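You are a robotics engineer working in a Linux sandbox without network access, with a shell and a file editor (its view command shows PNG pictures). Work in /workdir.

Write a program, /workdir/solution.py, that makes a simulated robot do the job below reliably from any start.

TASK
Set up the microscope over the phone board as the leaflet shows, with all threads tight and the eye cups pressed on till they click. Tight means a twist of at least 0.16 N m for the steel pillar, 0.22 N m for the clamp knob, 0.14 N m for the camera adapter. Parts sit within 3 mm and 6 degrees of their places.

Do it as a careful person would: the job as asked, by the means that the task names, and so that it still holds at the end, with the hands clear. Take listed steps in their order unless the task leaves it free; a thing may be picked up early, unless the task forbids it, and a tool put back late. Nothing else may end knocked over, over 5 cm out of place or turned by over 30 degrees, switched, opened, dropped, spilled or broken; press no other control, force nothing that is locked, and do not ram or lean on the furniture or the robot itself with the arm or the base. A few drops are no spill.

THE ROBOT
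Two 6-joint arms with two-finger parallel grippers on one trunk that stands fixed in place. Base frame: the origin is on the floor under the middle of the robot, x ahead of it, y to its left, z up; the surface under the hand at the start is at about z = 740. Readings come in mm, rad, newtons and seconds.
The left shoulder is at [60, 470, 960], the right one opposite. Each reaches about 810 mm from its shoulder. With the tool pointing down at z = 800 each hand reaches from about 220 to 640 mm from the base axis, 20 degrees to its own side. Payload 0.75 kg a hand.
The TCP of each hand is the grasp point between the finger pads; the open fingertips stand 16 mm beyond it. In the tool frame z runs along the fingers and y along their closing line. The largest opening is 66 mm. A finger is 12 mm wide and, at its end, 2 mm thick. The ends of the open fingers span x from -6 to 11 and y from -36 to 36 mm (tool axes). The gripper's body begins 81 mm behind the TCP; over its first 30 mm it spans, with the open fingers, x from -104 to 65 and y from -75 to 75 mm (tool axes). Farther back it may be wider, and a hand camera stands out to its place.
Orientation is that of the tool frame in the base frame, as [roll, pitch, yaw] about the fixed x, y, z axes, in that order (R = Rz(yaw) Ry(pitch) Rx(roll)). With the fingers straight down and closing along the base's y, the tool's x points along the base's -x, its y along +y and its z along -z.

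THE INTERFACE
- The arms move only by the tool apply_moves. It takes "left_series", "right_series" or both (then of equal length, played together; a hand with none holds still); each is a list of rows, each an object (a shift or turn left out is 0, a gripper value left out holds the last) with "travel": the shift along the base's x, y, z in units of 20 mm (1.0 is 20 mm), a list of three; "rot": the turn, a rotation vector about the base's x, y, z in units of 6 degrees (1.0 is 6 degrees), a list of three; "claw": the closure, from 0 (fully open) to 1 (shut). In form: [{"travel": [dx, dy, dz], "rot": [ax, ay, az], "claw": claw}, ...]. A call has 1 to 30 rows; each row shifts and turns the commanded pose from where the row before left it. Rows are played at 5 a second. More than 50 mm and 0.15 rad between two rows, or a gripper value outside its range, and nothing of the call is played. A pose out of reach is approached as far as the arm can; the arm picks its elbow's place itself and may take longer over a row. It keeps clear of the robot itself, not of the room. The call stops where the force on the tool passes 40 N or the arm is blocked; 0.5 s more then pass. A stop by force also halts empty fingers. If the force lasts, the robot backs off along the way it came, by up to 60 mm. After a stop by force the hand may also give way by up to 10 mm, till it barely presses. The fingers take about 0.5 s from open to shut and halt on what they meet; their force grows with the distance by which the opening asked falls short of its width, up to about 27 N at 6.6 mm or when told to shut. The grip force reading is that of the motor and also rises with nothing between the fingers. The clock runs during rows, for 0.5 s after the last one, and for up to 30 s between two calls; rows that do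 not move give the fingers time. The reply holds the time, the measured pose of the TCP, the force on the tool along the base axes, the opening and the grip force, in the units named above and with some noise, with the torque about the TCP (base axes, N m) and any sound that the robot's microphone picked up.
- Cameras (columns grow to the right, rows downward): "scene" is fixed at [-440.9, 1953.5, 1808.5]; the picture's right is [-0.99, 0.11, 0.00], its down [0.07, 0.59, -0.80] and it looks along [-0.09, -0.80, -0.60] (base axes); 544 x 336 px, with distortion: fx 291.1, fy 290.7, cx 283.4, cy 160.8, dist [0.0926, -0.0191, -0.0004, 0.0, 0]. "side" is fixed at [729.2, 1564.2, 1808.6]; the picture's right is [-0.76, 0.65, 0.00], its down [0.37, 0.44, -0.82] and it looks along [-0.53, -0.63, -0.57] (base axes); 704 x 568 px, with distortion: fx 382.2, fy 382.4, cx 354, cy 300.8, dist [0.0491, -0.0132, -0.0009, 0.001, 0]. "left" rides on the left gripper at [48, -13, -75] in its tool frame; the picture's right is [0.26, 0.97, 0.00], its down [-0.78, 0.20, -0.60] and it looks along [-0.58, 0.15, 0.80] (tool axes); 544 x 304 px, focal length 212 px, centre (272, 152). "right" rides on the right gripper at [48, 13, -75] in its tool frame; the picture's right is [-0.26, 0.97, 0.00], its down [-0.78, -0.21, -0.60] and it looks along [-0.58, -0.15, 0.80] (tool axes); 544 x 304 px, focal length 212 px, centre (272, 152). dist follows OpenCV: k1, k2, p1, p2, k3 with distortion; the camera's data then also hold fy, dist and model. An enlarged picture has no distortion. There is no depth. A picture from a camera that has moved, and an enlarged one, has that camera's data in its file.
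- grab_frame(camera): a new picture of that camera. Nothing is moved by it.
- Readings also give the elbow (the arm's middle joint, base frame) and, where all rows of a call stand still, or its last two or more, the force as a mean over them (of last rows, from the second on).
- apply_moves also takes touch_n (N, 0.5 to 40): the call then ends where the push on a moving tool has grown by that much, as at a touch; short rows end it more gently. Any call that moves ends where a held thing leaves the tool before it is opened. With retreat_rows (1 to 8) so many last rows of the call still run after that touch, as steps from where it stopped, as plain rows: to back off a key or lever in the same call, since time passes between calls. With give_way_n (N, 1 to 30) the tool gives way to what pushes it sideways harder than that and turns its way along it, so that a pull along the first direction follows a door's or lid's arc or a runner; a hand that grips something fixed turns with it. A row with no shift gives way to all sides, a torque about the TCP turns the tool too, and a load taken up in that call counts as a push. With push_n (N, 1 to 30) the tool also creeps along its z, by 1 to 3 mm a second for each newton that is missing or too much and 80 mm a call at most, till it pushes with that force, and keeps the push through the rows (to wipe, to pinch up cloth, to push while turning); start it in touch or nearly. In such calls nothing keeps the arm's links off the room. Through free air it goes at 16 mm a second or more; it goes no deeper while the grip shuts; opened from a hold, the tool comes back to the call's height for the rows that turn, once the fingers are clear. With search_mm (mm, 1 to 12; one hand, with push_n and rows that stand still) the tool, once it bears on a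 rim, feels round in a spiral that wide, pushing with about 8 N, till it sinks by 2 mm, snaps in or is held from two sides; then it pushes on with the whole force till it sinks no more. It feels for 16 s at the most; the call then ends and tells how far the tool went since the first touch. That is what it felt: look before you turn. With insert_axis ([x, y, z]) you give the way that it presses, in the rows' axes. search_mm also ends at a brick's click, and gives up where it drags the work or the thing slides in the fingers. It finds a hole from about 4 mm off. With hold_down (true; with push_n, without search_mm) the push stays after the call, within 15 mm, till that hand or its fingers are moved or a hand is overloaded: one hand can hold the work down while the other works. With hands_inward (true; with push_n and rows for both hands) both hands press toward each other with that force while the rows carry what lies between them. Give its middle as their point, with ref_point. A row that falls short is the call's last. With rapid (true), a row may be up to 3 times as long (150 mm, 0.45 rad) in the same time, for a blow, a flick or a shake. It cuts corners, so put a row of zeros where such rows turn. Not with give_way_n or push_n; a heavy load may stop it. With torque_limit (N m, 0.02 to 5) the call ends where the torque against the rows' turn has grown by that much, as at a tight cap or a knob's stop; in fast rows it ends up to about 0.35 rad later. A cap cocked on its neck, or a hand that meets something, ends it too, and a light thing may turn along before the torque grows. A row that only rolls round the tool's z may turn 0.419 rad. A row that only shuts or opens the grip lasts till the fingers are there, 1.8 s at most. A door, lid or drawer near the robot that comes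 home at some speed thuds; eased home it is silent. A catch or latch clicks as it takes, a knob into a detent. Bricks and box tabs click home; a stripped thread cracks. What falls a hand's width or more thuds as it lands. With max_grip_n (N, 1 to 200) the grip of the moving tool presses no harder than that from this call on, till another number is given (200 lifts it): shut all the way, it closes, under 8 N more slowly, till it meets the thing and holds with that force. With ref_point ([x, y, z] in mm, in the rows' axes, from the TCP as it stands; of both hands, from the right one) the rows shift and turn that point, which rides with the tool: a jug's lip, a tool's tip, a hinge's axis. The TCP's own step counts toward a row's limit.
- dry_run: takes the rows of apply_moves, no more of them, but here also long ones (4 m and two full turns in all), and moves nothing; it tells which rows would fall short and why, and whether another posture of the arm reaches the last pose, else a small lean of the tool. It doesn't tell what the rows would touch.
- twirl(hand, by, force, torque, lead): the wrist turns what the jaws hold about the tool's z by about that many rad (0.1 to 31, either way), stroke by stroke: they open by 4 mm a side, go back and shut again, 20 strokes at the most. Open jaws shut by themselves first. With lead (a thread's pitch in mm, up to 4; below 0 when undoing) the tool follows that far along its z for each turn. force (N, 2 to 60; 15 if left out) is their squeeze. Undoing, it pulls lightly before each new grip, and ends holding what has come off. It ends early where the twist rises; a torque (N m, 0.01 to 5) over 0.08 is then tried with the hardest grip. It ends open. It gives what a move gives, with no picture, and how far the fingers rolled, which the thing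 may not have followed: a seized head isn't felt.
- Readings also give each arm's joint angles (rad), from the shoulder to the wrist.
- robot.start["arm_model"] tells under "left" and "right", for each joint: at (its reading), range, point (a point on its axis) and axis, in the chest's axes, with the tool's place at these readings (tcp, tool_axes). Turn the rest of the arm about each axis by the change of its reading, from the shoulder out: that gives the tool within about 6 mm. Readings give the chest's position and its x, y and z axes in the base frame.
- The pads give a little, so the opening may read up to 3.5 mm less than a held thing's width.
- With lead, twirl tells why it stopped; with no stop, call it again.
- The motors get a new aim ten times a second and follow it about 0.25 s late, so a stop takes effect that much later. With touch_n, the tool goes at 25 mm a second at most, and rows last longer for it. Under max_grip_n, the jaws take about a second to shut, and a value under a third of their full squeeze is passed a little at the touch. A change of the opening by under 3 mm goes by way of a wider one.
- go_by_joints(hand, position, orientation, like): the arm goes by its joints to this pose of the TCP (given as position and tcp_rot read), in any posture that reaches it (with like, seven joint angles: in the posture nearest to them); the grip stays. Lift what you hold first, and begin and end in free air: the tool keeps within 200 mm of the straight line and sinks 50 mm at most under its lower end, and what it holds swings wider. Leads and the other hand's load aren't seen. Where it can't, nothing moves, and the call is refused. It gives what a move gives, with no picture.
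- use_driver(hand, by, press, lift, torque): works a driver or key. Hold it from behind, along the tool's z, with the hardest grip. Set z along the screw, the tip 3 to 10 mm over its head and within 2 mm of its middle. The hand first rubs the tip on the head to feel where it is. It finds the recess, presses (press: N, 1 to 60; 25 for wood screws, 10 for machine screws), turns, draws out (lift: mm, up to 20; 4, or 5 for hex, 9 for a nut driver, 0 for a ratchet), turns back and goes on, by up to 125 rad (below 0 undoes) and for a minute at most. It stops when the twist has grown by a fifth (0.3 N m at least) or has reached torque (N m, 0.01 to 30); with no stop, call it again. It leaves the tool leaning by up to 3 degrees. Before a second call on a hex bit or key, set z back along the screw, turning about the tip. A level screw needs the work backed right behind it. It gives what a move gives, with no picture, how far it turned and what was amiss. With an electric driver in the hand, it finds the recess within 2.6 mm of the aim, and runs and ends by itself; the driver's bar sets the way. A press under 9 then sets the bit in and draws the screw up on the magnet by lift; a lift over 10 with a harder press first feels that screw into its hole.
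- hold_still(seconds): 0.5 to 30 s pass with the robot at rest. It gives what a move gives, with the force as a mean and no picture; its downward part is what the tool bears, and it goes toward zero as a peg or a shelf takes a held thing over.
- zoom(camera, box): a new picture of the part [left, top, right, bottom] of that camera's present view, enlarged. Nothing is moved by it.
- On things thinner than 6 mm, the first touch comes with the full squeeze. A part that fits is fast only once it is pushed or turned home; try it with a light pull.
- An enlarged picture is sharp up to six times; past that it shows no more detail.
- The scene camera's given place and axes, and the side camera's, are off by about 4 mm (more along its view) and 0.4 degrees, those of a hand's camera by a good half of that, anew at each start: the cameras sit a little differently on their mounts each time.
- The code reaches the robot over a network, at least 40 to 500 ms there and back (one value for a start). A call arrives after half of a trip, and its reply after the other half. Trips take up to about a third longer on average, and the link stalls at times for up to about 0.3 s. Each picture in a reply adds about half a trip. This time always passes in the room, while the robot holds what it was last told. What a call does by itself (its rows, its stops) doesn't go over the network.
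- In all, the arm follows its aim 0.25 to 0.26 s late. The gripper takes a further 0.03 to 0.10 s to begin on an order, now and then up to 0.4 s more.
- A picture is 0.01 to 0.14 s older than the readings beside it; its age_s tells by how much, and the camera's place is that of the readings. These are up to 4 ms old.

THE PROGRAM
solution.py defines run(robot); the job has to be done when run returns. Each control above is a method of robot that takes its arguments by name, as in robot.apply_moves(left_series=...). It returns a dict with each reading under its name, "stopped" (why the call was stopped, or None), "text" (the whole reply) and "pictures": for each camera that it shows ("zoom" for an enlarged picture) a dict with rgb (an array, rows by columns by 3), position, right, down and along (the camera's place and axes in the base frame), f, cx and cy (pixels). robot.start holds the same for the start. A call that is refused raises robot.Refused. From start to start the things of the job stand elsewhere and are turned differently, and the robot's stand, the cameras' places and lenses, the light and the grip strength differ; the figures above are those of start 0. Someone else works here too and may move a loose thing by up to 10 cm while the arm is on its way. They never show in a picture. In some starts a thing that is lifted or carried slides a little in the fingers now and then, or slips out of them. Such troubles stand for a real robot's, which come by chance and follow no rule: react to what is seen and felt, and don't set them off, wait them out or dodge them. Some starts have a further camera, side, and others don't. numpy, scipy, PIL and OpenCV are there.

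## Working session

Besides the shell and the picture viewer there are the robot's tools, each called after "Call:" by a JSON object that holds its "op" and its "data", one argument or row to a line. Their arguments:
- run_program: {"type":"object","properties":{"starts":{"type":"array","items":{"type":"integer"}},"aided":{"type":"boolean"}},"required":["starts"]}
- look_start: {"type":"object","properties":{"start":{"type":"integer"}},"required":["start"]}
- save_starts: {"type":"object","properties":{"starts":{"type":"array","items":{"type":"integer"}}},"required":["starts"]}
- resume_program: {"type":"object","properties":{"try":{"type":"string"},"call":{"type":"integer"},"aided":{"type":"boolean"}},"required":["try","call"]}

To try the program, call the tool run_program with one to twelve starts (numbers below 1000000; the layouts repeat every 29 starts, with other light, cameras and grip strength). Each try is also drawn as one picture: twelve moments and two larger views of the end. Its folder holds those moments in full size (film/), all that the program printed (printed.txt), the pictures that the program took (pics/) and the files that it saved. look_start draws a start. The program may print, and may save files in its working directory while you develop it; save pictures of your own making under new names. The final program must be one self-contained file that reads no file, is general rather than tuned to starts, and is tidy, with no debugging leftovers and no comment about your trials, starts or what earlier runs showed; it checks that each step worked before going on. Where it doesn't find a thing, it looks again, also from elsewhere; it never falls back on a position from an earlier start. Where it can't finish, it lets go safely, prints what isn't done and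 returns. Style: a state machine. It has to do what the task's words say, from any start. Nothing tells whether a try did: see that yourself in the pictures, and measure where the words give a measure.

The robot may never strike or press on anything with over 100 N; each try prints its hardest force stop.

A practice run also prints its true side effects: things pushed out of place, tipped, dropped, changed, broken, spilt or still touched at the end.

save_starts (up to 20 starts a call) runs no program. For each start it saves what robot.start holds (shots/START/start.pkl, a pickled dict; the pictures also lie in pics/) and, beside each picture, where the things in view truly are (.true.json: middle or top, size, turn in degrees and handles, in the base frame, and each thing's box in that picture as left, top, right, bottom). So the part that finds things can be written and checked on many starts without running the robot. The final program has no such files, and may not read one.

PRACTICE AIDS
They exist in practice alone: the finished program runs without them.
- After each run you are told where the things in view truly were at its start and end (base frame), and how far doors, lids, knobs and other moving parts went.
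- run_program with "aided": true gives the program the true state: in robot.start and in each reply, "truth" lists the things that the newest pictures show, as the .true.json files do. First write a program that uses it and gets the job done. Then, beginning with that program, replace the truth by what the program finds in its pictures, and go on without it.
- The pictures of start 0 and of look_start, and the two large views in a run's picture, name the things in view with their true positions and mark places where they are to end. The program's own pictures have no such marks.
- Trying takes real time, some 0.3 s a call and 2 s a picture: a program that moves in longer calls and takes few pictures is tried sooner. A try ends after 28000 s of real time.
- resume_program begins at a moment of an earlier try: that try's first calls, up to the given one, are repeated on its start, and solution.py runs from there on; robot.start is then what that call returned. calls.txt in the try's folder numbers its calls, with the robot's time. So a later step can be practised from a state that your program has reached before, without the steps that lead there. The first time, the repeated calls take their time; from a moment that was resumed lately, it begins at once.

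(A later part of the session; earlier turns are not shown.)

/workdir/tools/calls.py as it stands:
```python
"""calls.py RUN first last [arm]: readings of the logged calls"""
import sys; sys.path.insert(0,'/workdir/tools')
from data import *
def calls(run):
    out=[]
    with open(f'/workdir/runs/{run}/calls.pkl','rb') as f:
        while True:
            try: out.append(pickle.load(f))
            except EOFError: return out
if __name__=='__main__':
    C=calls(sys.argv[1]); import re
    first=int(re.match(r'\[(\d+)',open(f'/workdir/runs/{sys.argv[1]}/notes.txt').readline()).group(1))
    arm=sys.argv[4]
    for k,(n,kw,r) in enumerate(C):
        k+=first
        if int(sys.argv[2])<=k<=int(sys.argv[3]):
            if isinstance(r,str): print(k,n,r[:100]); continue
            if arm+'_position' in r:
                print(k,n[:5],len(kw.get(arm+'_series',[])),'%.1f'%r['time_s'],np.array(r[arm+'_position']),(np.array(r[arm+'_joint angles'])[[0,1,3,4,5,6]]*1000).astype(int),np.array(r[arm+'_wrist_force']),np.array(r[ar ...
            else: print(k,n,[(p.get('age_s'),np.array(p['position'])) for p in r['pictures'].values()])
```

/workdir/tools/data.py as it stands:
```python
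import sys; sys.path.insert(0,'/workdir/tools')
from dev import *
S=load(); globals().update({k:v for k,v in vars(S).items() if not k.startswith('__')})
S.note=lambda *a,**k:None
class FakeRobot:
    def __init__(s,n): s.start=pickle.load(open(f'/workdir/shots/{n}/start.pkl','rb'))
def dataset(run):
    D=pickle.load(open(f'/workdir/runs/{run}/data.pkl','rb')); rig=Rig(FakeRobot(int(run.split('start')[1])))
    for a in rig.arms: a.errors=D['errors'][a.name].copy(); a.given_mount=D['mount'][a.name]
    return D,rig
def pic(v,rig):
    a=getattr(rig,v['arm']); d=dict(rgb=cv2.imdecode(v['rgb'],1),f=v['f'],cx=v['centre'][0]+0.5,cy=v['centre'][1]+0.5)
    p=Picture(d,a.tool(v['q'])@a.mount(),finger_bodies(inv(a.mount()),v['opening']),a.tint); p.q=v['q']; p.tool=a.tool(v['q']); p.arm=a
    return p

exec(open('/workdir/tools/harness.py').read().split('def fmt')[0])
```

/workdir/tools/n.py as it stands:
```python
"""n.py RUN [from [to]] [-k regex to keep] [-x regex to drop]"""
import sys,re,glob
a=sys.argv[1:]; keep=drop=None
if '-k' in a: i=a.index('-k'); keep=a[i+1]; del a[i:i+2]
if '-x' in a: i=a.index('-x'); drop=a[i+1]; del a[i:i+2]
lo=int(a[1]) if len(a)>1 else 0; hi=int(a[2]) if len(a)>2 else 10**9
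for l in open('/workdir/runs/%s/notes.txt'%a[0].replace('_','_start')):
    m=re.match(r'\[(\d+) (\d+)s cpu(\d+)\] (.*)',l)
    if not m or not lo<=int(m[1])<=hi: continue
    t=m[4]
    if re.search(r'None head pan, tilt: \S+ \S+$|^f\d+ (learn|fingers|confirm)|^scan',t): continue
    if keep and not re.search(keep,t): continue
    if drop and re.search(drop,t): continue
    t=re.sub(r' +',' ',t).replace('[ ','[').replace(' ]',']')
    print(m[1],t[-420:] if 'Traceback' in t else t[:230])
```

```bash
cd /workdir && cat src/60_survey.py
```

```text
# --------------------------------------------------------------------------
# Finding things on the table
# --------------------------------------------------------------------------

def resting(name, lies, turns):
    """The ways a thing may stand, with its middle over the origin."""
    poses = [turn_z(a * DEG) @ T for T in lies for a in turns]
    return np.array([shift(*-apply(T, SHAPES[name].middle)[:2], 0) @ T for T in poses])


@functools.lru_cache(None)
def toppled(name):
    """The likeliest ways in which a part that has fallen over comes to rest; a flat one does not."""
    shape, wobbles = SHAPES[name], 0.1 * unit(np.random.default_rng(0).normal(size=(30, 3)))
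    middle = shape.patches[:, :3].mean(0)
    hull = ConvexHull(np.vstack([shape.skin[:, :3], shape.edges[:, :3]]) - middle)
    lies, scale = [], (0, 0, 1.5) if name in ROUND else 1
    for *down, depth in hull.equations[np.argsort(-hull.equations[:, 3])]:
        steady = (unit(down + wobbles) @ hull.points[hull.vertices].T).max(1).min() > -depth - 0.1
        if steady and all(norm((T[2, :3] + down) * scale) > 0.45 for T in [EYE] + lies):
            R = Rotation.align_vectors([-UP], [down])[0].as_matrix()
            lies.append(pose(R, (-depth - R[2] @ middle) * UP))
    return lies[:7 * (shape.high[2] > 10)]


HALF, FULL = range(0, 180, 12), range(0, 360, 12)
LYING = [shift(0, 0, 5.2) @ turn_x(side * 87 * DEG) for side in (1, -1)]
RESTS = {name: resting(name, *ways) for name, ways in {
    **{name: ([EYE], [0]) for name in SHAPES},
    "stage mat": ([EYE], HALF), "board rest": ([EYE], HALF), "lamp holder": ([EYE], HALF),
    "phone board": ([shift(0, 0, 12)], FULL), "spot lamp": (LYING, FULL),
    "focus arm": ([EYE], FULL), "microscope head": ([EYE], FULL), "leaflet": ([EYE], range(-21, 22, 3)),
}.items()}
LOPSIDED = ("phone board", "spot lamp", "focus arm", "microscope head")
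ROUND = [name for name, poses in RESTS.items() if len(poses) == 1 and name != "base"]


def table_grid(step, low=(150, -760), high=(880, 520)):
    x, y = np.meshgrid(np.arange(low[0], high[0], step), np.arange(low[1], high[1], step), indexing="ij")
    return np.stack([x, y, np.full(x.shape, TABLE)], -1)


def lying(T):
    return abs(T[2, 2]) < 0.95


def looseness(thing, across, spin):
    """An unknown for a thing that rests on the table, turning about its middle."""
    lean = 5.0 if lying(thing.T) and thing.name != "leaflet" else 0.6
    spin = 0.01 if thing.name in ROUND and not lying(thing.T) else spin
    return Unknown(pose(p=thing.middle), spread(across, 0.7 + lean / 2, lean, spin), [thing])


class Search:
    """Explains the colours in some pictures by things that stand on the table."""

    STEP = 6

    def __init__(self, pictures, known, low=None, fallen=False):
        self.pictures, self.known, self.refuted, self.fallen = pictures, [], [], fallen
        self.cells = table_grid(self.STEP)
        views, bare = self.votes([picture.odds for picture in pictures])
        self.seen, self.bare = views > 0, bare > 0
        self.low = self.table_edges() if low is None else low
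        self.busy = cv2.dilate((bare < 0.55 * views).astype(np.uint8), np.ones((5, 5))) > 0
        self.odds = []
        for picture in pictures:
            rays, eye = picture.rays(2), picture.T[:3, 3]
            ground = eye + rays * ((TABLE - eye[2]) / np.minimum(rays[..., 2:], -1e-3))
            self.odds.append(picture.odds * np.pad((ground[..., :2] > self.low).all(-1) & (ground[..., 0] < 1100), 1))
        for thing in known:
            self.explain(thing)

    def votes(self, odds):
        """For each cell, how many pictures show it, and how many show it as bare table."""
        views, bare = np.zeros((2,) + self.cells.shape[:2])
        for picture, planes in zip(self.pictures, odds):
            local = apply(inv(picture.T), self.cells)
            pixels = picture.project(local)
            table = picture.sample(planes[-1], pixels / 2 + 0.75)[..., 0]
            seen = picture.inside(pixels) & (local[..., 2] > 20) & (table != 0)
            views, bare = views + seen, bare + seen * (table > 0)
        return views, bare

    def table_edges(self):
        """The x and the y from which on the cells are mostly bare."""
        lines = self.cells[:, 0, 0], self.cells[0, :, 1]
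        shares = [self.bare.sum(k) / (self.seen.sum(k) + 3) for k in (1, 0)]
        firsts = [np.argmax(np.convolve(share > 0.5, np.ones(5), "valid") > 4.5) for share in shares]
        return np.array([line[first] for line, first in zip(lines, firsts)])

    def strange(self):
        """The cells that are neither bare nor explained."""
        views, bare = self.votes(self.odds)
        return cv2.morphologyEx(((views > 0) & (bare == 0)).astype(np.uint8), cv2.MORPH_OPEN, np.ones((3, 3)))

    def blocks(self):
        """The wall beside the table, and low blocks over whatever else lies on it."""
        found = [block((-200, self.low[1] - 200, 0), (1200, self.low[1] + 3, 1600))]
        for x, y, wide, high, area in cv2.connectedComponentsWithStats(self.strange())[2][1:]:
            if area * self.STEP ** 2 > 2500 and area > 0.4 * wide * high:
                found.append(block(self.cells[y, x], self.cells[y + high - 1, x + wide - 1] + 45 * UP))
        return found

    def explain(self, thing):
        """Takes the thing's pixels out of the evidence for others."""
        self.known.append(thing)
        self.bare |= self.seen & (thing.shape.distance(apply(inv(thing.T), self.cells + 6 * UP)) < 8)
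        for picture, odds in zip(self.pictures, self.odds):
            eye = apply(inv(thing.T), picture.T[:3, 3])
            rays = picture.rays(2) @ thing.T[:3, :3]
            covered = thing.shape.hides(eye, eye + 1500 * rays.reshape(-1, 3), 1.5).reshape(rays.shape[:2])
            odds[:, 1:-1, 1:-1] *= ~covered

    def score(self, name, poses):
        total, middles = np.zeros(len(poses)), poses[:, :3, :3] @ SHAPES[name].middle + poses[:, :3, 3]
        for picture, odds in zip(self.pictures, self.odds):
            local = apply(inv(picture.T), middles)
            border = -picture.f * SHAPES[name].size / np.maximum(local[:, 2:], 20)
            near = np.flatnonzero((local[:, 2] > 20) & picture.inside(picture.project(local), border))
            for part in np.array_split(near, len(near) // 2000 + 1):
                total[part] += picture.likeness(SHAPES[name], poses[part], odds)
        return total

    def openness(self, radius):
        """For each cell, the share of bare table in a ring round it."""
        steps = np.arange(-15, 16) * self.STEP
        ring = (abs(np.hypot(steps, steps[:, None]) - radius - 10) < 8).astype(np.float32)
        bare, seen = (cv2.filter2D(cells.astype(np.float32), -1, ring) for cells in (self.bare, self.seen))
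        return np.clip(bare / (seen + 1), 0, 1)

    def rests(self, name):
        """The poses to be tried for one kind of thing, in groups that lie on the same side."""
        others = [] if not self.fallen else [EYE] if name == "phone board" else toppled(name)
        return [RESTS[name]] + [resting(name, [T], FULL if lying(T) or name not in ROUND else [0]) for T in others]

    def candidates(self, name, rests, where, count):
        """The best places for one kind of thing."""
        usable = np.zeros(self.busy.shape, bool)
        every = int(SHAPES[name].size / 90 + 1.4)
        usable[::every, ::every] = True
        for place in [place for kind, place in self.refuted if kind == name]:
            usable &= np.linalg.norm(self.cells[..., :2] - place, axis=-1) > 20
        usable &= self.cells[..., 0] > 600 if name == "leaflet" else self.seen if name in ROUND else self.busy
        usable &= where(self.cells) & (self.cells[..., :2] > self.low + 5).all(-1)
        alone = self.openness(min(SHAPES[name].size, 70))[usable] ** (3 * (name != "leaflet"))
        places, alone = self.cells[usable][alone > 0.02], alone[alone > 0.02]
        poses = np.repeat(rests[None], len(places), 0)
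        poses[..., :3, 3] += places[:, None]
        scores = self.score(name, poses.reshape(-1, 4, 4)).reshape(poses.shape[:2]) * alone[:, None]
        found = []
        for _ in range(count):
            if not scores.size or scores.max() <= 0:
                break
            place = places[scores.max(1).argmax()]
            near = np.linalg.norm(places - place, axis=1) < max(25, 0.6 * SHAPES[name].size)
            for _ in range(1 + (name in LOPSIDED or lying(rests[0]))):
                i, j = np.unravel_index((scores * near[:, None]).argmax(), scores.shape)
                found.append((name, self.polish(name, poses[i, j]), place[:2]))
                scores[np.ix_(near, rests[:, :3, 1:3].reshape(-1, 6) @ poses[i, j, :3, 1:3].ravel() > 1.5)] = 0
            scores[near] = 0
        return found

    def polish(self, name, T):
        rng, middle = np.random.default_rng(0), pose(p=apply(T, SHAPES[name].middle))
        for size in (1.0, 0.4):
            steps = rng.normal(size=(60, 6)) * size * (3.5, 3.5, 0, 0, 0, 0.08 * (name not in ROUND or lying(T)))
            poses = np.concatenate([[T], middle @ nudges(steps) @ inv(middle) @ T])
            T = poses[self.score(name, poses).argmax()]
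        return T

    def confirm(self, name, T):
        """Fits the edges; returns the thing and the share of its edges that are there."""
        thing = Thing(name, T)
        evidence = np.array([p.likeness(thing.shape, T[None], odds)[0] for p, odds in zip(self.pictures, self.odds)])
        pictures = [self.pictures[k] for k in np.argsort(-evidence)[:2] if evidence[k] > 0.1 * evidence.max()]
        unknowns = [looseness(thing, max(3.0, thing.shape.size / 25), 5.0)]
        unknowns += [Unknown(p.T, spread(0.7, 0.7, 0.15, 0.15), [p]) for p in pictures[1:]]
        fit = Fit(pictures, [thing], unknowns, self.known)
        fit.run(2)
        note("confirm", name, thing.T[:3, 3], fit.share(thing), fit=fit)  # DEV
        for unknown in unknowns[1:]:
            unknown.place(unknown.start)
        return thing, fit.share(thing)

    def find(self, names, where, least):
        """Those of the named things of whose edges the pictures show the `least` share; big ones first."""
        missing, found = list(names), []
        for size in (150, 60, 0, 0, 0, 0, 0):
            kinds = [name for name in dict.fromkeys(missing) if SHAPES[name].size > size]
            options = [option for name in kinds for rests in self.rests(name)
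                       for option in self.candidates(name, rests, where, 2 + missing.count(name))]
            checked = {}
            while options:
                weights = [self.score(name, T[None])[0] * checked.get(id(T), (None, 0.9))[1] ** 2
                           * (1 if T[2, 2] > 0.95 or not self.fallen else 0.85) for name, T, _ in options]
                name, T, place = options[int(np.argmax(weights))]
                if max(weights) < 40:
                    break
                if id(T) not in checked:
                    checked[id(T)] = self.confirm(name, T)
                    if checked[id(T)][1] > least:
                        continue
                thing, share = checked[id(T)]
                if share > least and not any(self.overlap(thing, other) for other in self.known):
                    note("found", name, thing.T[:3, 3], max(weights), share)  # DEV
                    raised = name == "phone board" and bool(thing.T[2, 3] > TABLE + 7)
                    for each in [thing] + [Thing("board rest", thing.T @ shift(0, 0, -12))] * raised:
                        found.append(each)
                        self.explain(each)
                    missing.remove(name)
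                options = [o for o in options if o[0] in missing and o[1] is not T]
                self.refuted.append((name, place))
        return found

    @staticmethod
    def overlap(thing, other):
        inner = apply(inv(other.T) @ thing.T, thing.shape.patches[:, :3] - thing.shape.patches[:, 3:6])
        return (other.shape.distance(inner) < 0).mean() > 0.15
```

```bash
cd /workdir && cat src/30_vision.py
```

```text
# --------------------------------------------------------------------------
# Pictures, and fitting shapes to their edges
# --------------------------------------------------------------------------

BINS = 8

# How the materials look beside the table top, on a log scale:
# (share, brightness, redness, blueness, and the spread of each).
TABLE_LOOK = [(0.85, 0, 0, 0, 0.15, 0.04, 0.035), (0.15, -0.45, 0.02, 0, 0.3, 0.05, 0.04)]
LOOKS = {
    BLACK: [(0.6, -0.8, 0.25, 0.1, 0.4, 0.07, 0.06), (0.4, -1.1, 0.1, 0.03, 0.3, 0.09, 0.06)],
    WHITE: [(0.65, 0.48, 0.27, 0.07, 0.17, 0.06, 0.06), (0.35, -0.1, 0.2, 0.06, 0.35, 0.08, 0.06)],
    METAL: [(0.4, -0.42, 0.04, 0.02, 0.22, 0.07, 0.05), (0.6, 0.05, 0.24, 0.1, 0.45, 0.08, 0.06)],
    RED: [(1.0, -0.7, 1.15, -0.03, 0.35, 0.3, 0.15)],
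    YELLOW: [(1.0, 0.2, 0.27, -0.5, 0.35, 0.15, 0.22)],
    CYAN: [(1.0, 0.0, -0.52, 0.3, 0.25, 0.2, 0.09)],
    BLUE: [(1.0, -0.55, -0.3, 0.6, 0.35, 0.2, 0.2)],
    GREEN: [(0.7, -0.35, 0.1, -0.02, 0.25, 0.08, 0.07), (0.3, -0.2, 0.22, 0.02, 0.45, 0.1, 0.1)],
    GREY: [(1.0, -0.1, 0.25, 0.1, 0.3, 0.06, 0.05)],
    MIRROR: [(0.35, -0.05, 0, 0, 0.15, 0.04, 0.035), (0.4, -0.35, 0.04, 0.02, 0.22, 0.06, 0.05),
             (0.25, 0.05, 0.2, 0.08, 0.45, 0.08, 0.06)],
}


def density(tones, look):
    return sum(row[0] / np.prod(row[4:]) * np.exp(-0.5 * (((tones - row[1:4]) / row[4:]) ** 2).sum(-1))
               for row in np.array(look, np.float32))


class Picture:
    """One picture with its lens. `T` is the camera's pose (x right, y down, z along), and
    `blockers` are the bodies that ride with the camera, given in its axes. `tint` is the
    table's redness and blueness in this camera."""

    def __init__(self, data, T, blockers=(), tint=None):
        self.rgb, self.T, self.blockers, self.tint = data["rgb"], T, list(blockers), tint
        self.f, self.centre = float(data["f"]), np.array([data["cx"], data["cy"]], float) - 0.5
        self.height, self.width = self.rgb.shape[:2]
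        self._fields = {}

    def relief(self):
        """The picture's slopes along x and y, and the factor that gives them in units of its noise."""
        image = self.rgb.astype(np.float32)
        grey = image.mean(2, keepdims=True)
        gx, gy = self.slopes(cv2.GaussianBlur(grey + 1.5 * cv2.GaussianBlur(image - grey, (0, 0), 0.7), (0, 0), 0.9))
        boost = 60 / (cv2.GaussianBlur(grey, (0, 0), 1.5) + 22)
        noise = max(0.35, float(np.percentile(np.sqrt((gx[::3, ::3] ** 2).mean(2)) * boost[::3, ::3], 45)))
        return gx, gy, boost / noise, noise

    def tones(self):
        """Brightness, redness and blueness on a log scale, at half size."""
        v = np.log(cv2.resize(self.rgb.astype(np.float32), None, fx=0.5, fy=0.5, interpolation=cv2.INTER_AREA) + 8)
        return np.stack([v.mean(-1), v[..., 0] - v[..., 1], v[..., 2] - v[..., 1]], -1)

    def clear(self):
        """Which half-size pixels the fingers leave free."""
        rays = self.rays(4)
        free = self.in_sight(self.T[:3, 3] + 500 * rays.reshape(-1, 3), [], None).reshape(rays.shape[:2])
        return cv2.resize(cv2.erode(free.astype(np.uint8), np.ones((3, 3))), self.tones.shape[1::-1]) > 0

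    def table_tint(self):
        """The commonest redness and blueness among the pixels that look down at the table."""
        tints = self.tones[self.clear & (self.rays(2)[..., 2] < -0.7)][::7, 1:]
        some = tints[::max(1, len(tints) // 200)]
        near = np.linalg.norm(some[:, None] - tints, axis=2) < 0.06
        colourful = np.minimum(np.linalg.norm(some, axis=1), 0.2) ** 2
        return np.median(tints[near[np.argmax(near.sum(1) * colourful)]], axis=0)

    def odds(self):
        """For each material and, last, for the table: the log odds at each half-size pixel
        against the background."""
        tones, tint = self.tones[self.clear], self.tint
        for reach in (0.12, 0.08, 0.06):
            table = tones[np.linalg.norm(tones[:, 1:] - tint, axis=1) < reach]
            table = table if len(table) > 300 else tones * (1, 0, 0) + np.r_[0, self.tint]
            tint = np.median(table[:, 1:], axis=0)
        tones = self.tones - np.r_[np.percentile(table[:, 0], 60), tint].astype(np.float32)
        materials = np.array([density(tones, look) for look in [LOOKS[k] for k in range(len(LOOKS))] + [TABLE_LOOK]])
        background = 0.7 * materials[-1] + 0.3 * materials[:-1].mean(0) + 0.05
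        odds = np.minimum(np.log(0.12 + 0.88 * (materials + 0.02) / background), 2.2) * self.clear
        return np.pad(odds, ((0, 0), (1, 1), (1, 1))).astype(np.float32)

    def likeness(self, shape, poses, odds=None):
        """For each pose, the evidence from the colours that the shape is there (per pixel of
        a plain picture)."""
        odds = self.odds if odds is None else odds
        T = (inv(self.T) @ poses).astype(np.float32)
        patches = shape.patches.astype(np.float32)
        x = T[:, :3, :3] @ patches[:, :3].T + T[:, :3, 3:]
        depth = np.maximum(x[:, 2], 20)
        area = np.maximum(-(T[:, :3, :3] @ patches[:, 3:6].T * x).sum(1), 0) * patches[:, 7] / depth ** 3
        u, v = (np.clip((self.f * x[:, k] / depth + self.centre[k] + 0.5) / 2 + 1, 0, odds.shape[2 - k] - 1).astype(int)
                for k in (0, 1))
        return (odds[patches[:, 6].astype(int), v, u] * area * (x[:, 2] > 20)).sum(1) * 200 ** 2

    def forget(self):
        """Frees the memory that the edge fits took."""
        self._fields = {}
        self.__dict__.pop("relief", None)

    @staticmethod
    def slopes(image):
        return (cv2.Sobel(image, cv2.CV_32F, 1, 0, scale=0.125), cv2.Sobel(image, cv2.CV_32F, 0, 1, scale=0.125))

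    def project(self, points):
        """Pixels of points given in the camera's axes."""
        return self.f * points[..., :2] / np.maximum(points[..., 2:], 1.0) + self.centre

    def pixels(self, points):
        """Pixels of points given in the base frame."""
        return self.project(apply(inv(self.T), points))

    def rays(self, step):
        """Lines of sight (base axes) through the middles of cells of so many pixels."""
        v, u = np.mgrid[:self.height // step, :self.width // step]
        flat = ((np.stack([u, v], -1) + 0.5) * step - 0.5 - self.centre) / self.f
        return unit(np.concatenate([flat, np.ones(u.shape + (1,))], -1)) @ self.T[:3, :3].T

    def inside(self, pixels, border=2):
        return ((pixels > border) & (pixels + border < (self.width - 1, self.height - 1))).all(-1)

    def sample(self, image, pixels):
        flat = pixels.reshape(len(pixels), -1, 2).astype(np.float32)
        out = cv2.remap(image, flat[..., 0], flat[..., 1], cv2.INTER_LINEAR, borderMode=cv2.BORDER_REPLICATE)
        return out.reshape(pixels.shape[:-1] + (-1,))

    def field(self, scale):
        """For each edge direction, how near each pixel of the shrunk picture is to such an edge."""
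        if scale not in self._fields:
            tone = np.log(self.rgb.astype(np.float32) + 22) * 60
            small = cv2.resize(tone, None, fx=1 / scale, fy=1 / scale, interpolation=cv2.INTER_AREA)
            gx, gy = self.slopes(cv2.GaussianBlur(1.5 * small - 0.5 * small.mean(2, keepdims=True), (0, 0), 0.8))
            xx, yy, xy = (gx * gx).mean(2), (gy * gy).mean(2), (gx * gy).mean(2)
            angle = 0.5 * np.arctan2(2 * xy, xx - yy)
            power = np.sqrt(xx + yy)
            v, u = np.mgrid[:len(small), :small.shape[1]].astype(np.float32)
            ridge = np.ones(power.shape, bool)
            for sign in (1, -1):
                ridge &= power >= cv2.remap(power, u + sign * np.cos(angle), v + sign * np.sin(angle),
                                            cv2.INTER_LINEAR, borderMode=cv2.BORDER_REPLICATE)
            strength = ridge * power ** 2 / (power ** 2 + (4 * self.relief[3]) ** 2)
            planes = []
            for k in range(BINS):
                plane = (strength * np.cos(angle - k * np.pi / BINS) ** 12).astype(np.float32)
                near = np.minimum(cv2.GaussianBlur(plane, (0, 0), 1.3) * 3.3, 1)
                planes.append(near - 0.6 * cv2.GaussianBlur(near, (0, 0), 5))
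            self._fields[scale] = np.array(planes)
        return self._fields[scale]

    def crossings(self, pixels, normals, reach):
        """The edges met along each normal: their distances and how clear they are."""
        s = np.arange(-reach - 1, reach + 2, dtype=float)
        tangents = normals[:, ::-1] * (1, -1)
        grid = (pixels[:, None, None] + s[:, None, None] * normals[:, None, None]
                + np.arange(-3, 4, 1.5)[:, None] * tangents[:, None, None])
        gx, gy = (self.sample(slope, grid).mean(2) for slope in self.relief[:2])
        nx, ny = normals[:, 0, None, None], normals[:, 1, None, None]
        across = np.sqrt(((gx * nx + gy * ny) ** 2).mean(2))
        along = ((gx * ny - gy * nx) ** 2).mean(2)[:, 1:-1]
        a, b, c = across[:, :-2], across[:, 1:-1], across[:, 2:]
        peak = (b >= a) & (b > c) & self.inside(grid[:, 1:-1, 2], 1)
        place = s[1:-1] + np.clip(0.5 * (c - a) / np.maximum(2 * b - a - c, 1e-6), -0.5, 0.5)
        power = b * self.sample(self.relief[2], grid[:, 1:-1, 2])[..., 0]
        clear = peak * power ** 3 / (power ** 3 + 2.6 ** 3) * (b ** 2 / (b ** 2 + 4 * along + 1e-9)) ** 2
        clear *= 0.6 + 0.4 * power / (power + 12)
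        best = np.argsort(-clear, axis=1)[:, :5]
        return np.take_along_axis(place, best, 1), np.take_along_axis(clear, best, 1)

    def in_sight(self, points, bodies, own):
        """Which points (base frame) no body hides from the camera."""
        eye = self.T[:3, 3]
        free = np.ones(len(points), bool)
        rays = unit(points - eye)
        for body in list(bodies) + [Body(b.shape, self.T @ b.T, b.margin) for b in self.blockers]:
            to = body.middle - eye
            near = free & (to @ to - np.maximum(rays @ to, 0) ** 2 < (body.shape.size + 3) ** 2)
            if near.any():
                back = inv(body.T)
                margin = 0.0 if body is own else body.margin
                free[near] = ~body.shape.hides(apply(back, eye), apply(back, points[near]), margin)
        return free

    def outline(self, body, bodies):
        """The body's visible edge points: camera-frame points, pixels, normals, weights."""
        T = inv(self.T) @ body.T
        p, t, w, out, index = body.shape.outline(inv(T)[:3, 3])
        x = apply(T, p)
        pixels = self.project(x)
        keep = (x[:, 2] > 15) & self.inside(pixels, 4)
        keep[keep] = self.in_sight(apply(body.T, p[keep]), bodies, body)
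        x, pixels = x[keep], pixels[keep]
        along = self.project(x + t[keep] @ T[:3, :3].T) - pixels
        length = np.linalg.norm(along, axis=1)
        w = w[keep] * np.minimum(length * body.shape.step / 6, 1)
        return x, pixels, unit(along[:, ::-1] * (1, -1)), w, index[keep]


class Body:
    """A shape at a pose."""

    def __init__(self, shape, T, margin=0.0):
        self.shape, self.T, self.margin = shape, T, margin

    @property
    def middle(self):
        return apply(self.T, self.shape.middle)

    def corners(self, margin=0.0):
        return apply(self.T, list(itertools.product(*zip(self.shape.low - margin, self.shape.high + margin))))


class Unknown:
    """A pose that a fit may change, with the bodies, cameras and other unknowns that ride on it."""

    def __init__(self, T, cov, riders):
        self.T, self.start, self.info = T, T, np.linalg.inv(cov)
        self.cov, self.riders, self.children = cov, riders, []

    def place(self, T):
        move, self.T = T @ np.linalg.inv(self.T), T
        for rider in self.riders + self.children:
            rider.T = move @ rider.T
        for child in self.children:
            child.start = move @ child.start

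    def carries(self, thing):
        return thing in self.riders


class Fit:
    """Moves the unknown poses till the bodies' edges lie on the pictures' edges."""

    def __init__(self, pictures, bodies, unknowns, others=()):
        self.pictures, self.bodies, self.unknowns = pictures, bodies, unknowns
        self.solids = list(bodies) + [b for b in others if not any(b is a for a in bodies)]
        self.support = {}

    def traces(self, only=None):
        """For each body in each picture: its edge points and how their pixels follow the unknowns."""
        for picture, body in itertools.product(self.pictures, self.bodies):
            signs = [u.carries(body) - u.carries(picture) for u in self.unknowns]
            if not any(signs) or (only is not None and not signs[only]):
                continue
            x, pixels, normals, weights, index = picture.outline(body, self.solids)
            if len(x) < 3:
                continue
            lens = np.zeros((len(x), 2, 3))
            lens[:, 0, 0] = lens[:, 1, 1] = picture.f / x[:, 2]
            lens[:, :, 2] = -picture.f * x[:, :2] / x[:, 2:] ** 2
            flow = np.zeros((len(x), 2, 6 * len(signs)))
            for k, (unknown, sign) in enumerate(zip(self.unknowns, signs)):
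                if sign:
                    T = inv(picture.T) @ unknown.T
                    rows = lens @ T[:3, :3]
                    local = apply(inv(T), x)[:, None]
                    flow[:, :, 6 * k:6 * k + 6] = sign * np.concatenate([rows, np.cross(local, rows)], 2)
            yield picture, body, pixels, normals, weights, flow, index

    def glance(self, k, rounds=10):
        """Brings a very unsure pose near by the colours alone."""
        unknown, rng = self.unknowns[k], np.random.default_rng(0)
        root, mean, scatter = np.linalg.cholesky(unknown.cov), np.zeros(6), 1.7 * np.eye(6)
        for _ in range(rounds):
            z = rng.multivariate_normal(mean, scatter, 1200)
            moves = unknown.T @ nudges(z @ root.T) @ inv(unknown.T)
            score = np.zeros(len(z))
            for picture, body in itertools.product(self.pictures, self.bodies):
                if unknown.carries(body) != unknown.carries(picture):
                    way = moves if unknown.carries(body) else np.linalg.inv(moves)
                    score += picture.likeness(body.shape, way @ body.T)
            best = z[np.argsort(0.002 * abs(score.max()) * (z ** 2).sum(1) - score)[:60]]
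            mean, scatter = best.mean(0), 1.5 * np.cov(best.T) + 1e-5 * np.eye(6)
        unknown.place(unknown.T @ nudge(root @ mean))
        unknown.cov = root @ (4 * scatter + 0.003 * np.eye(6)) @ root.T

    def search(self, k, keep=1):
        """Tries many poses within one unknown's spread and returns the best few that differ."""
        unknown, rng = self.unknowns[k], np.random.default_rng(0)
        traces = [(p, px, n, w, flow[:, :, 6 * k:6 * k + 6]) for p, _, px, n, w, flow, _ in self.traces(k)]
        if not traces:
            return [unknown.T]
        every = max(1, sum(len(t[1]) for t in traces) // 220)
        traces = [(p, px[::every], n[::every], w[::every], flow[::every]) for p, px, n, w, flow in traces]
        root = np.linalg.cholesky(unknown.cov)
        across = np.vstack([np.einsum("nk,nkj->nj", n, flow) for _, _, n, _, flow in traces]) @ root
        _, gain, axes = np.linalg.svd(across / np.sqrt(len(across)), full_matrices=False)
        if gain[0] < 0.8:
            return [unknown.T]

        def score(z, scale):
            total = -0.012 * np.maximum((z ** 2).sum(1) - 6, 0) * sum(t[3].sum() for t in traces) / 6
            delta = (z @ axes @ root.T).astype(np.float32)
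            for picture, pixels, normals, weights, flow in traces:
                field = picture.field(scale)
                moved = pixels[..., None].astype(np.float32) + flow.astype(np.float32) @ delta.T
                u, v = ((moved + 0.5) / scale).astype(int).transpose(1, 0, 2)
                bins = np.round(np.arctan2(normals[:, 1], normals[:, 0]) / np.pi * BINS).astype(int) % BINS
                there = (u >= 0) & (v >= 0) & (u < field.shape[2]) & (v < field.shape[1])
                total += weights @ (field[bins[:, None], v * there, u * there] * there)
            return total

        scale = next(s for s in (1, 2, 3, 4, 6) if s == 6 or np.prod(np.maximum(gain * 2.2 / s, 1)) < 2500)
        z = rng.normal(size=(3000, len(gain))) * np.where(gain > 0.7 * scale, 1.25, 0.3)
        z[0] = 0
        while True:
            for size in (1.2, 0.6):
                z = self.distinct(z, score(z, scale), gain / scale, 8)
                step = np.minimum(size * scale / gain, 0.7)
                z = np.vstack([z, np.repeat(z, 70, 0) + rng.normal(size=(70 * len(z), len(gain))) * step])
            if scale == 1:
                break
            scale //= 2
        z = self.distinct(z, score(z, 1), gain / 1.5, keep)
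        return [unknown.T @ nudge(root @ axes.T @ row) for row in z]

    @staticmethod
    def distinct(z, scores, gain, count):
        z, chosen = z[np.argsort(-scores)], []
        while len(z) and len(chosen) < count:
            chosen.append(z[0])
            z = z[np.linalg.norm((z - z[0]) * gain, axis=1) > 1.5]
        return np.array(chosen)

    def refine(self, widths=(3.0, 1.8, 1.1, 0.8)):
        """Gauss-Newton on softly chosen edges; returns the evidence for the result."""
        size = 6 * len(self.unknowns)
        prior = block_diag(*[u.info for u in self.unknowns])
        for width in widths:
            self.rows = []
            for picture, body, pixels, normals, weights, flow, index in self.traces():
                places, clear = picture.crossings(pixels, normals, int(2.5 * width + 2))
                self.rows.append((picture, body, np.einsum("nk,nkj->nj", normals, flow), places, clear, weights,
                                  pixels, normals, index))
            self.support = {}
            if not self.rows:
                return -np.inf
            J, places, clear, weights = (np.concatenate([r[k] for r in self.rows]) for k in (2, 3, 4, 5))
            away = np.concatenate([offset(u.start, u.T) for u in self.unknowns])
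            delta = np.zeros(size)
            for _ in range(5):
                gaps = places - (J @ delta)[:, None]
                match = clear * np.exp(-0.5 * (gaps / width) ** 2)
                found = match.sum(1)
                trust = weights * found / (found + 0.25) * 0.25 / width ** 2
                gap = (match * gaps).sum(1) / (found + 1e-9)
                seen = (J.T * trust) @ J
                delta += np.linalg.solve(seen + prior, J.T @ (trust * gap) - prior @ (away + delta))
            for k, unknown in enumerate(self.unknowns):
                unknown.place(unknown.T @ nudge(delta[6 * k:6 * k + 6]))
        self.cov, self.seen = np.linalg.inv(seen + prior), seen
        hit = np.minimum((clear * np.exp(-0.5 * (gaps / 1.2) ** 2)).max(1) / 0.7, 1)
        ends = np.cumsum([len(r[5]) for r in self.rows])
        for row, hits in zip(self.rows, np.split(hit, ends[:-1])):
            got, total = self.support.get(id(row[1]), (0.0, 0.0))
            self.support[id(row[1])] = (got + hits @ row[5], total + row[5].sum())
        away = away + delta
        self.surprise = float(np.sqrt(away @ prior @ away))
        return float((hit - 0.3) @ weights) - 0.5 * self.surprise ** 2

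    def run(self, tries=3):
        """Searches each unknown in turn, then refines all of them together."""
        best = -np.inf
        for k, unknown in enumerate(self.unknowns):
            before, results = [u.T for u in self.unknowns], []
            for T in self.search(k, tries):
                for u, old in zip(self.unknowns, before):
                    u.place(old)
                unknown.place(T)
                alone = Fit(self.pictures, self.bodies, [unknown], self.solids)
                results.append((alone.refine((2.5, 1.2)), unknown.T))
            unknown.place(max(results, key=lambda r: r[0])[1])
        return max(best, self.refine((1.8, 1.1, 0.8)))

    def share(self, *bodies):
        """The share of the bodies' expected edges that the pictures show."""
        got, total = np.sum([self.support.get(id(body), (0.0, 0.0)) for body in bodies], axis=0)
        return got / (total + 3)
```

```bash
cd /workdir && python3 tools/calls.py 038_start3 257 266 right | cut -c1-150; python3 tools/n.py 038_3 258 266 -k REPLY | cut -c1-420; python3 tools/n.py 038_8 570 700 -k 'REPLY|plan |crept|TROUBLE' | cut -c1-260; python3 tools/calls.py 038_start8 572 578 right | cut -c1-150;  grep -h -o "REPLY.*" runs/03[78]*/notes.txt | grep -v "heard: snap\|left the tool" | sed 's/[0-9.]\+/N/g' | cut -c1-200 | sort | uniq -c | sort -rn | head
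```

```text
257 zoom [(0.037, array([526.1, -33.3, 988. ]))]
258 apply 30 445.2 [ 491.9 -203.5  832.4] [ 838  822 1283 -822 1360  323] [0.8 0.8 0.7] [ 0.1  -0.03 -0.01] 24.7 32.4 
259 apply 30 451.8 [ 454.3 -180.9  845.6] [  984   906  1950 -2140  1597 -1946] [0.8 0.6 0.8] [ 0.08  0.11 -0.02] 24.7 32.9 
260 apply 17 454.4 [ 385.2 -133.5  818.9] [ 1038   934  2162 -2560  1674 -2683] [1.  1.2 0.1] [-0.04  0.11 -0.07] 24.7 33.2 
261 apply 30 461.1 [ 446.9 -142.5  852.7] [  969   518  1827 -1281   775  -752] [-0.8  0.1 -2.1] [-0.07 -0.04  0.  ] 24.7 32.7 
262 apply 4 462.6 [ 443.8 -121.8  867.1] [  963   478  1794 -1157   689  -569] [-0.2  1.  -2.5] [-0.06 -0.03  0.01] 24.7 32.8 
263 go_by 0 463.4 [ 447.5 -121.5  869.7] [  953   475  1789 -1155   674  -564] [-0.8 -0.3 -2.5] [-0.02 -0.01 -0.02] 24.7 33.0 
264 zoom [(0.026, array([ 412.5, -165.5,  939.3]))]
265 apply 30 473.0 [ 385.9 -220.   756.6] [  374   808  1578   642  1260 -1393] [1.8 0.9 2.3] [ 0.05  0.07 -0.05] 1.6 32.9 stopped in row 23 (right ha
266 apply 1 474.0 [ 378.2 -216.9  767.4] [  387   785  1587   635  1293 -1386] [-7.8 -5.3 18.8] [-0.26  0.22  0.03] 38.8 0.2 
260 REPLY apply_moves None right hand out of reach, approached as far as the arm can: row 10 (row 10: the arm would meet the robot's body; short by 12.0 mm and 0.105 rad)
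265 REPLY apply_moves stopped in row 23 (right hand): the arm was blocked (hand on something outside); the commanded pose is now the measured one the right wrist leant on something, up to 26 N | stopped in row 23 (right hand): the arm
577 crept 0.33 [-0.61 -4.8 5.16] 7.40 [-2.1 -6.4 1.8]
577 TROUBLE take something is in the right hand's way
589 STATE plan brass washer
589 STATE plan brass washer
589 plan brass washer right tilt -25 hold 1 total 6.51 pick 3.69 put 1.22 stop 0 [542.1 -116.64 918.3]
597 REPLY apply_moves None right hand out of reach, approached as far as the arm can: row 1 (row 1: the arm would meet the robot's body; short by 3.0 mm and 0.0 rad)
597 TROUBLE take the right arm was stopped: None
608 STATE plan brass washer
608 STATE plan brass washer
608 plan brass washer right tilt 22 hold 5 total 12.24 pick 10.22 put 1.24 stop 0 [542.1 -116.64 918.3]
614 crept 0.55 [0.28 -1.64 1.35] 2.46 [-3.5 -9.4 1.2]
619 REPLY apply_moves None right hand out of reach, approached as far as the arm can: row 3 (row 3: the arm would meet the robot's body; short by 3.0 mm and 0.0 rad)
622 REPLY apply_moves None right hand out of reach, approached as far as the arm can: row 2 (row 2: the arm would meet the robot's body; short by 12.0 mm and 0.017 rad)
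631 REPLY apply_moves None right hand out of reach, approached as far as the arm can: row 2 (row 2: the arm would meet the robot's body; short by 6.0 mm and 0.0 rad)
631 TROUBLE take something is in the right hand's way
643 STATE plan brass washer
643 STATE plan brass washer
643 plan brass washer right tilt -25 hold 1 total 12.54 pick 9.73 put 1.22 stop 0 [542.1 -116.64 918.3]
653 REPLY apply_moves None right hand out of reach, approached as far as the arm can: row 3 (row 3: the arm would meet the robot's body; short by 3.0 mm and 0.0 rad)
656 REPLY apply_moves None right hand out of reach, approached as far as the arm can: row 2 (row 2: the arm would meet the robot's body; short by 8.0 mm and 0.017 rad)
660 REPLY apply_moves None right hand out of reach, approached as far as the arm can: row 2 (row 2: the arm would meet the robot's body; short by 6.0 mm and 0.0 rad)
665 REPLY apply_moves None right hand out of reach, approached as far as the arm can: row 3 (row 3: the arm would meet the robot's body; short by 5.0 mm and 0.017 rad)
665 TROUBLE take something is in the right hand's way
682 STATE plan brass washer
682 STATE plan brass washer
682 plan brass washer left tilt 0 hold 3 total 15.64 pick 2.92 put 2.60 stop 2 [264. 38. 740.]
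688 crept 1.03 [0.04 -1.26 -0.14] 1.49 [-0.8 0.2 1.8]
700 STATE plan brass washer
700 plan brass washer right tilt 22 hold 5 total 4.97 pick 2.96 put 1.24 stop 0 [542.1 -116.64 918.3]
572 apply 1 1088.8 [243.6 142.3 757.1] [ 1196  1020  1016   428   710 -1000] [-0.1 -2.2 -0.8] [ 0.05 -0.04  0.01] 49.6 0.1 
573 apply 1 1089.8 [244.6 143.8 758.1] [ 1194  1020  1016   435   702 -1000] [ 0.5 -0.8 -0.3] [-0.07  0.    0.03] 49.6 0.1 
574 apply 1 1090.9 [245.  143.8 758.3] [ 1194  1020  1016   435   702 -1000] [ 1.2  2.8 -1.3] [-0.07 -0.02  0.1 ] 49.6 0.0 
575 apply 1 1091.9 [244.9 144.3 758.5] [1194 1020 1016  435  700 -990] [ 0.7  2.  -1. ] [-0.02  0.01  0.03] 49.6 0.0 
576 apply 1 1092.9 [244.3 144.5 758.8] [1194 1018 1016  436  698 -991] [ 1.   3.1 -1. ] [-0.02 -0.01 -0.01] 49.6 0.0 
577 apply 5 1094.7 [244.8 146.4 761. ] [1194 1022 1004  435  707 -993] [-2.1 -6.4  1.8] [ 0.03 -0.02  0.  ] 49.6 0.1 
578 apply 1 1095.8 [243.  142.1 760.6] [1194 1010 1026  433  709 -993] [ 3.   7.7 -2.1] [ 0.01 -0.04 -0.04] 49.6 0.1 
      9 REPLY apply_moves None right hand out of reach, approached as far as the arm can: row N (row N: the arm would meet the robot's body; short by N mm and N rad)
      3 REPLY apply_moves stopped in row N (left hand): the arm was blocked; the commanded pose is now the measured one stopped in row N (left hand): the arm was blocked; the commanded pose is now the measure
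      1 REPLY apply_moves stopped in row N (right hand): the arm was blocked; the commanded pose is now the measured one stopped in row N (right hand): the arm was blocked; the commanded pose is now the measu
      1 REPLY apply_moves stopped in row N (right hand): the arm was blocked (hand on something outside); the commanded pose is now the measured one the right wrist leant on something, up to N N | stopped in 
```

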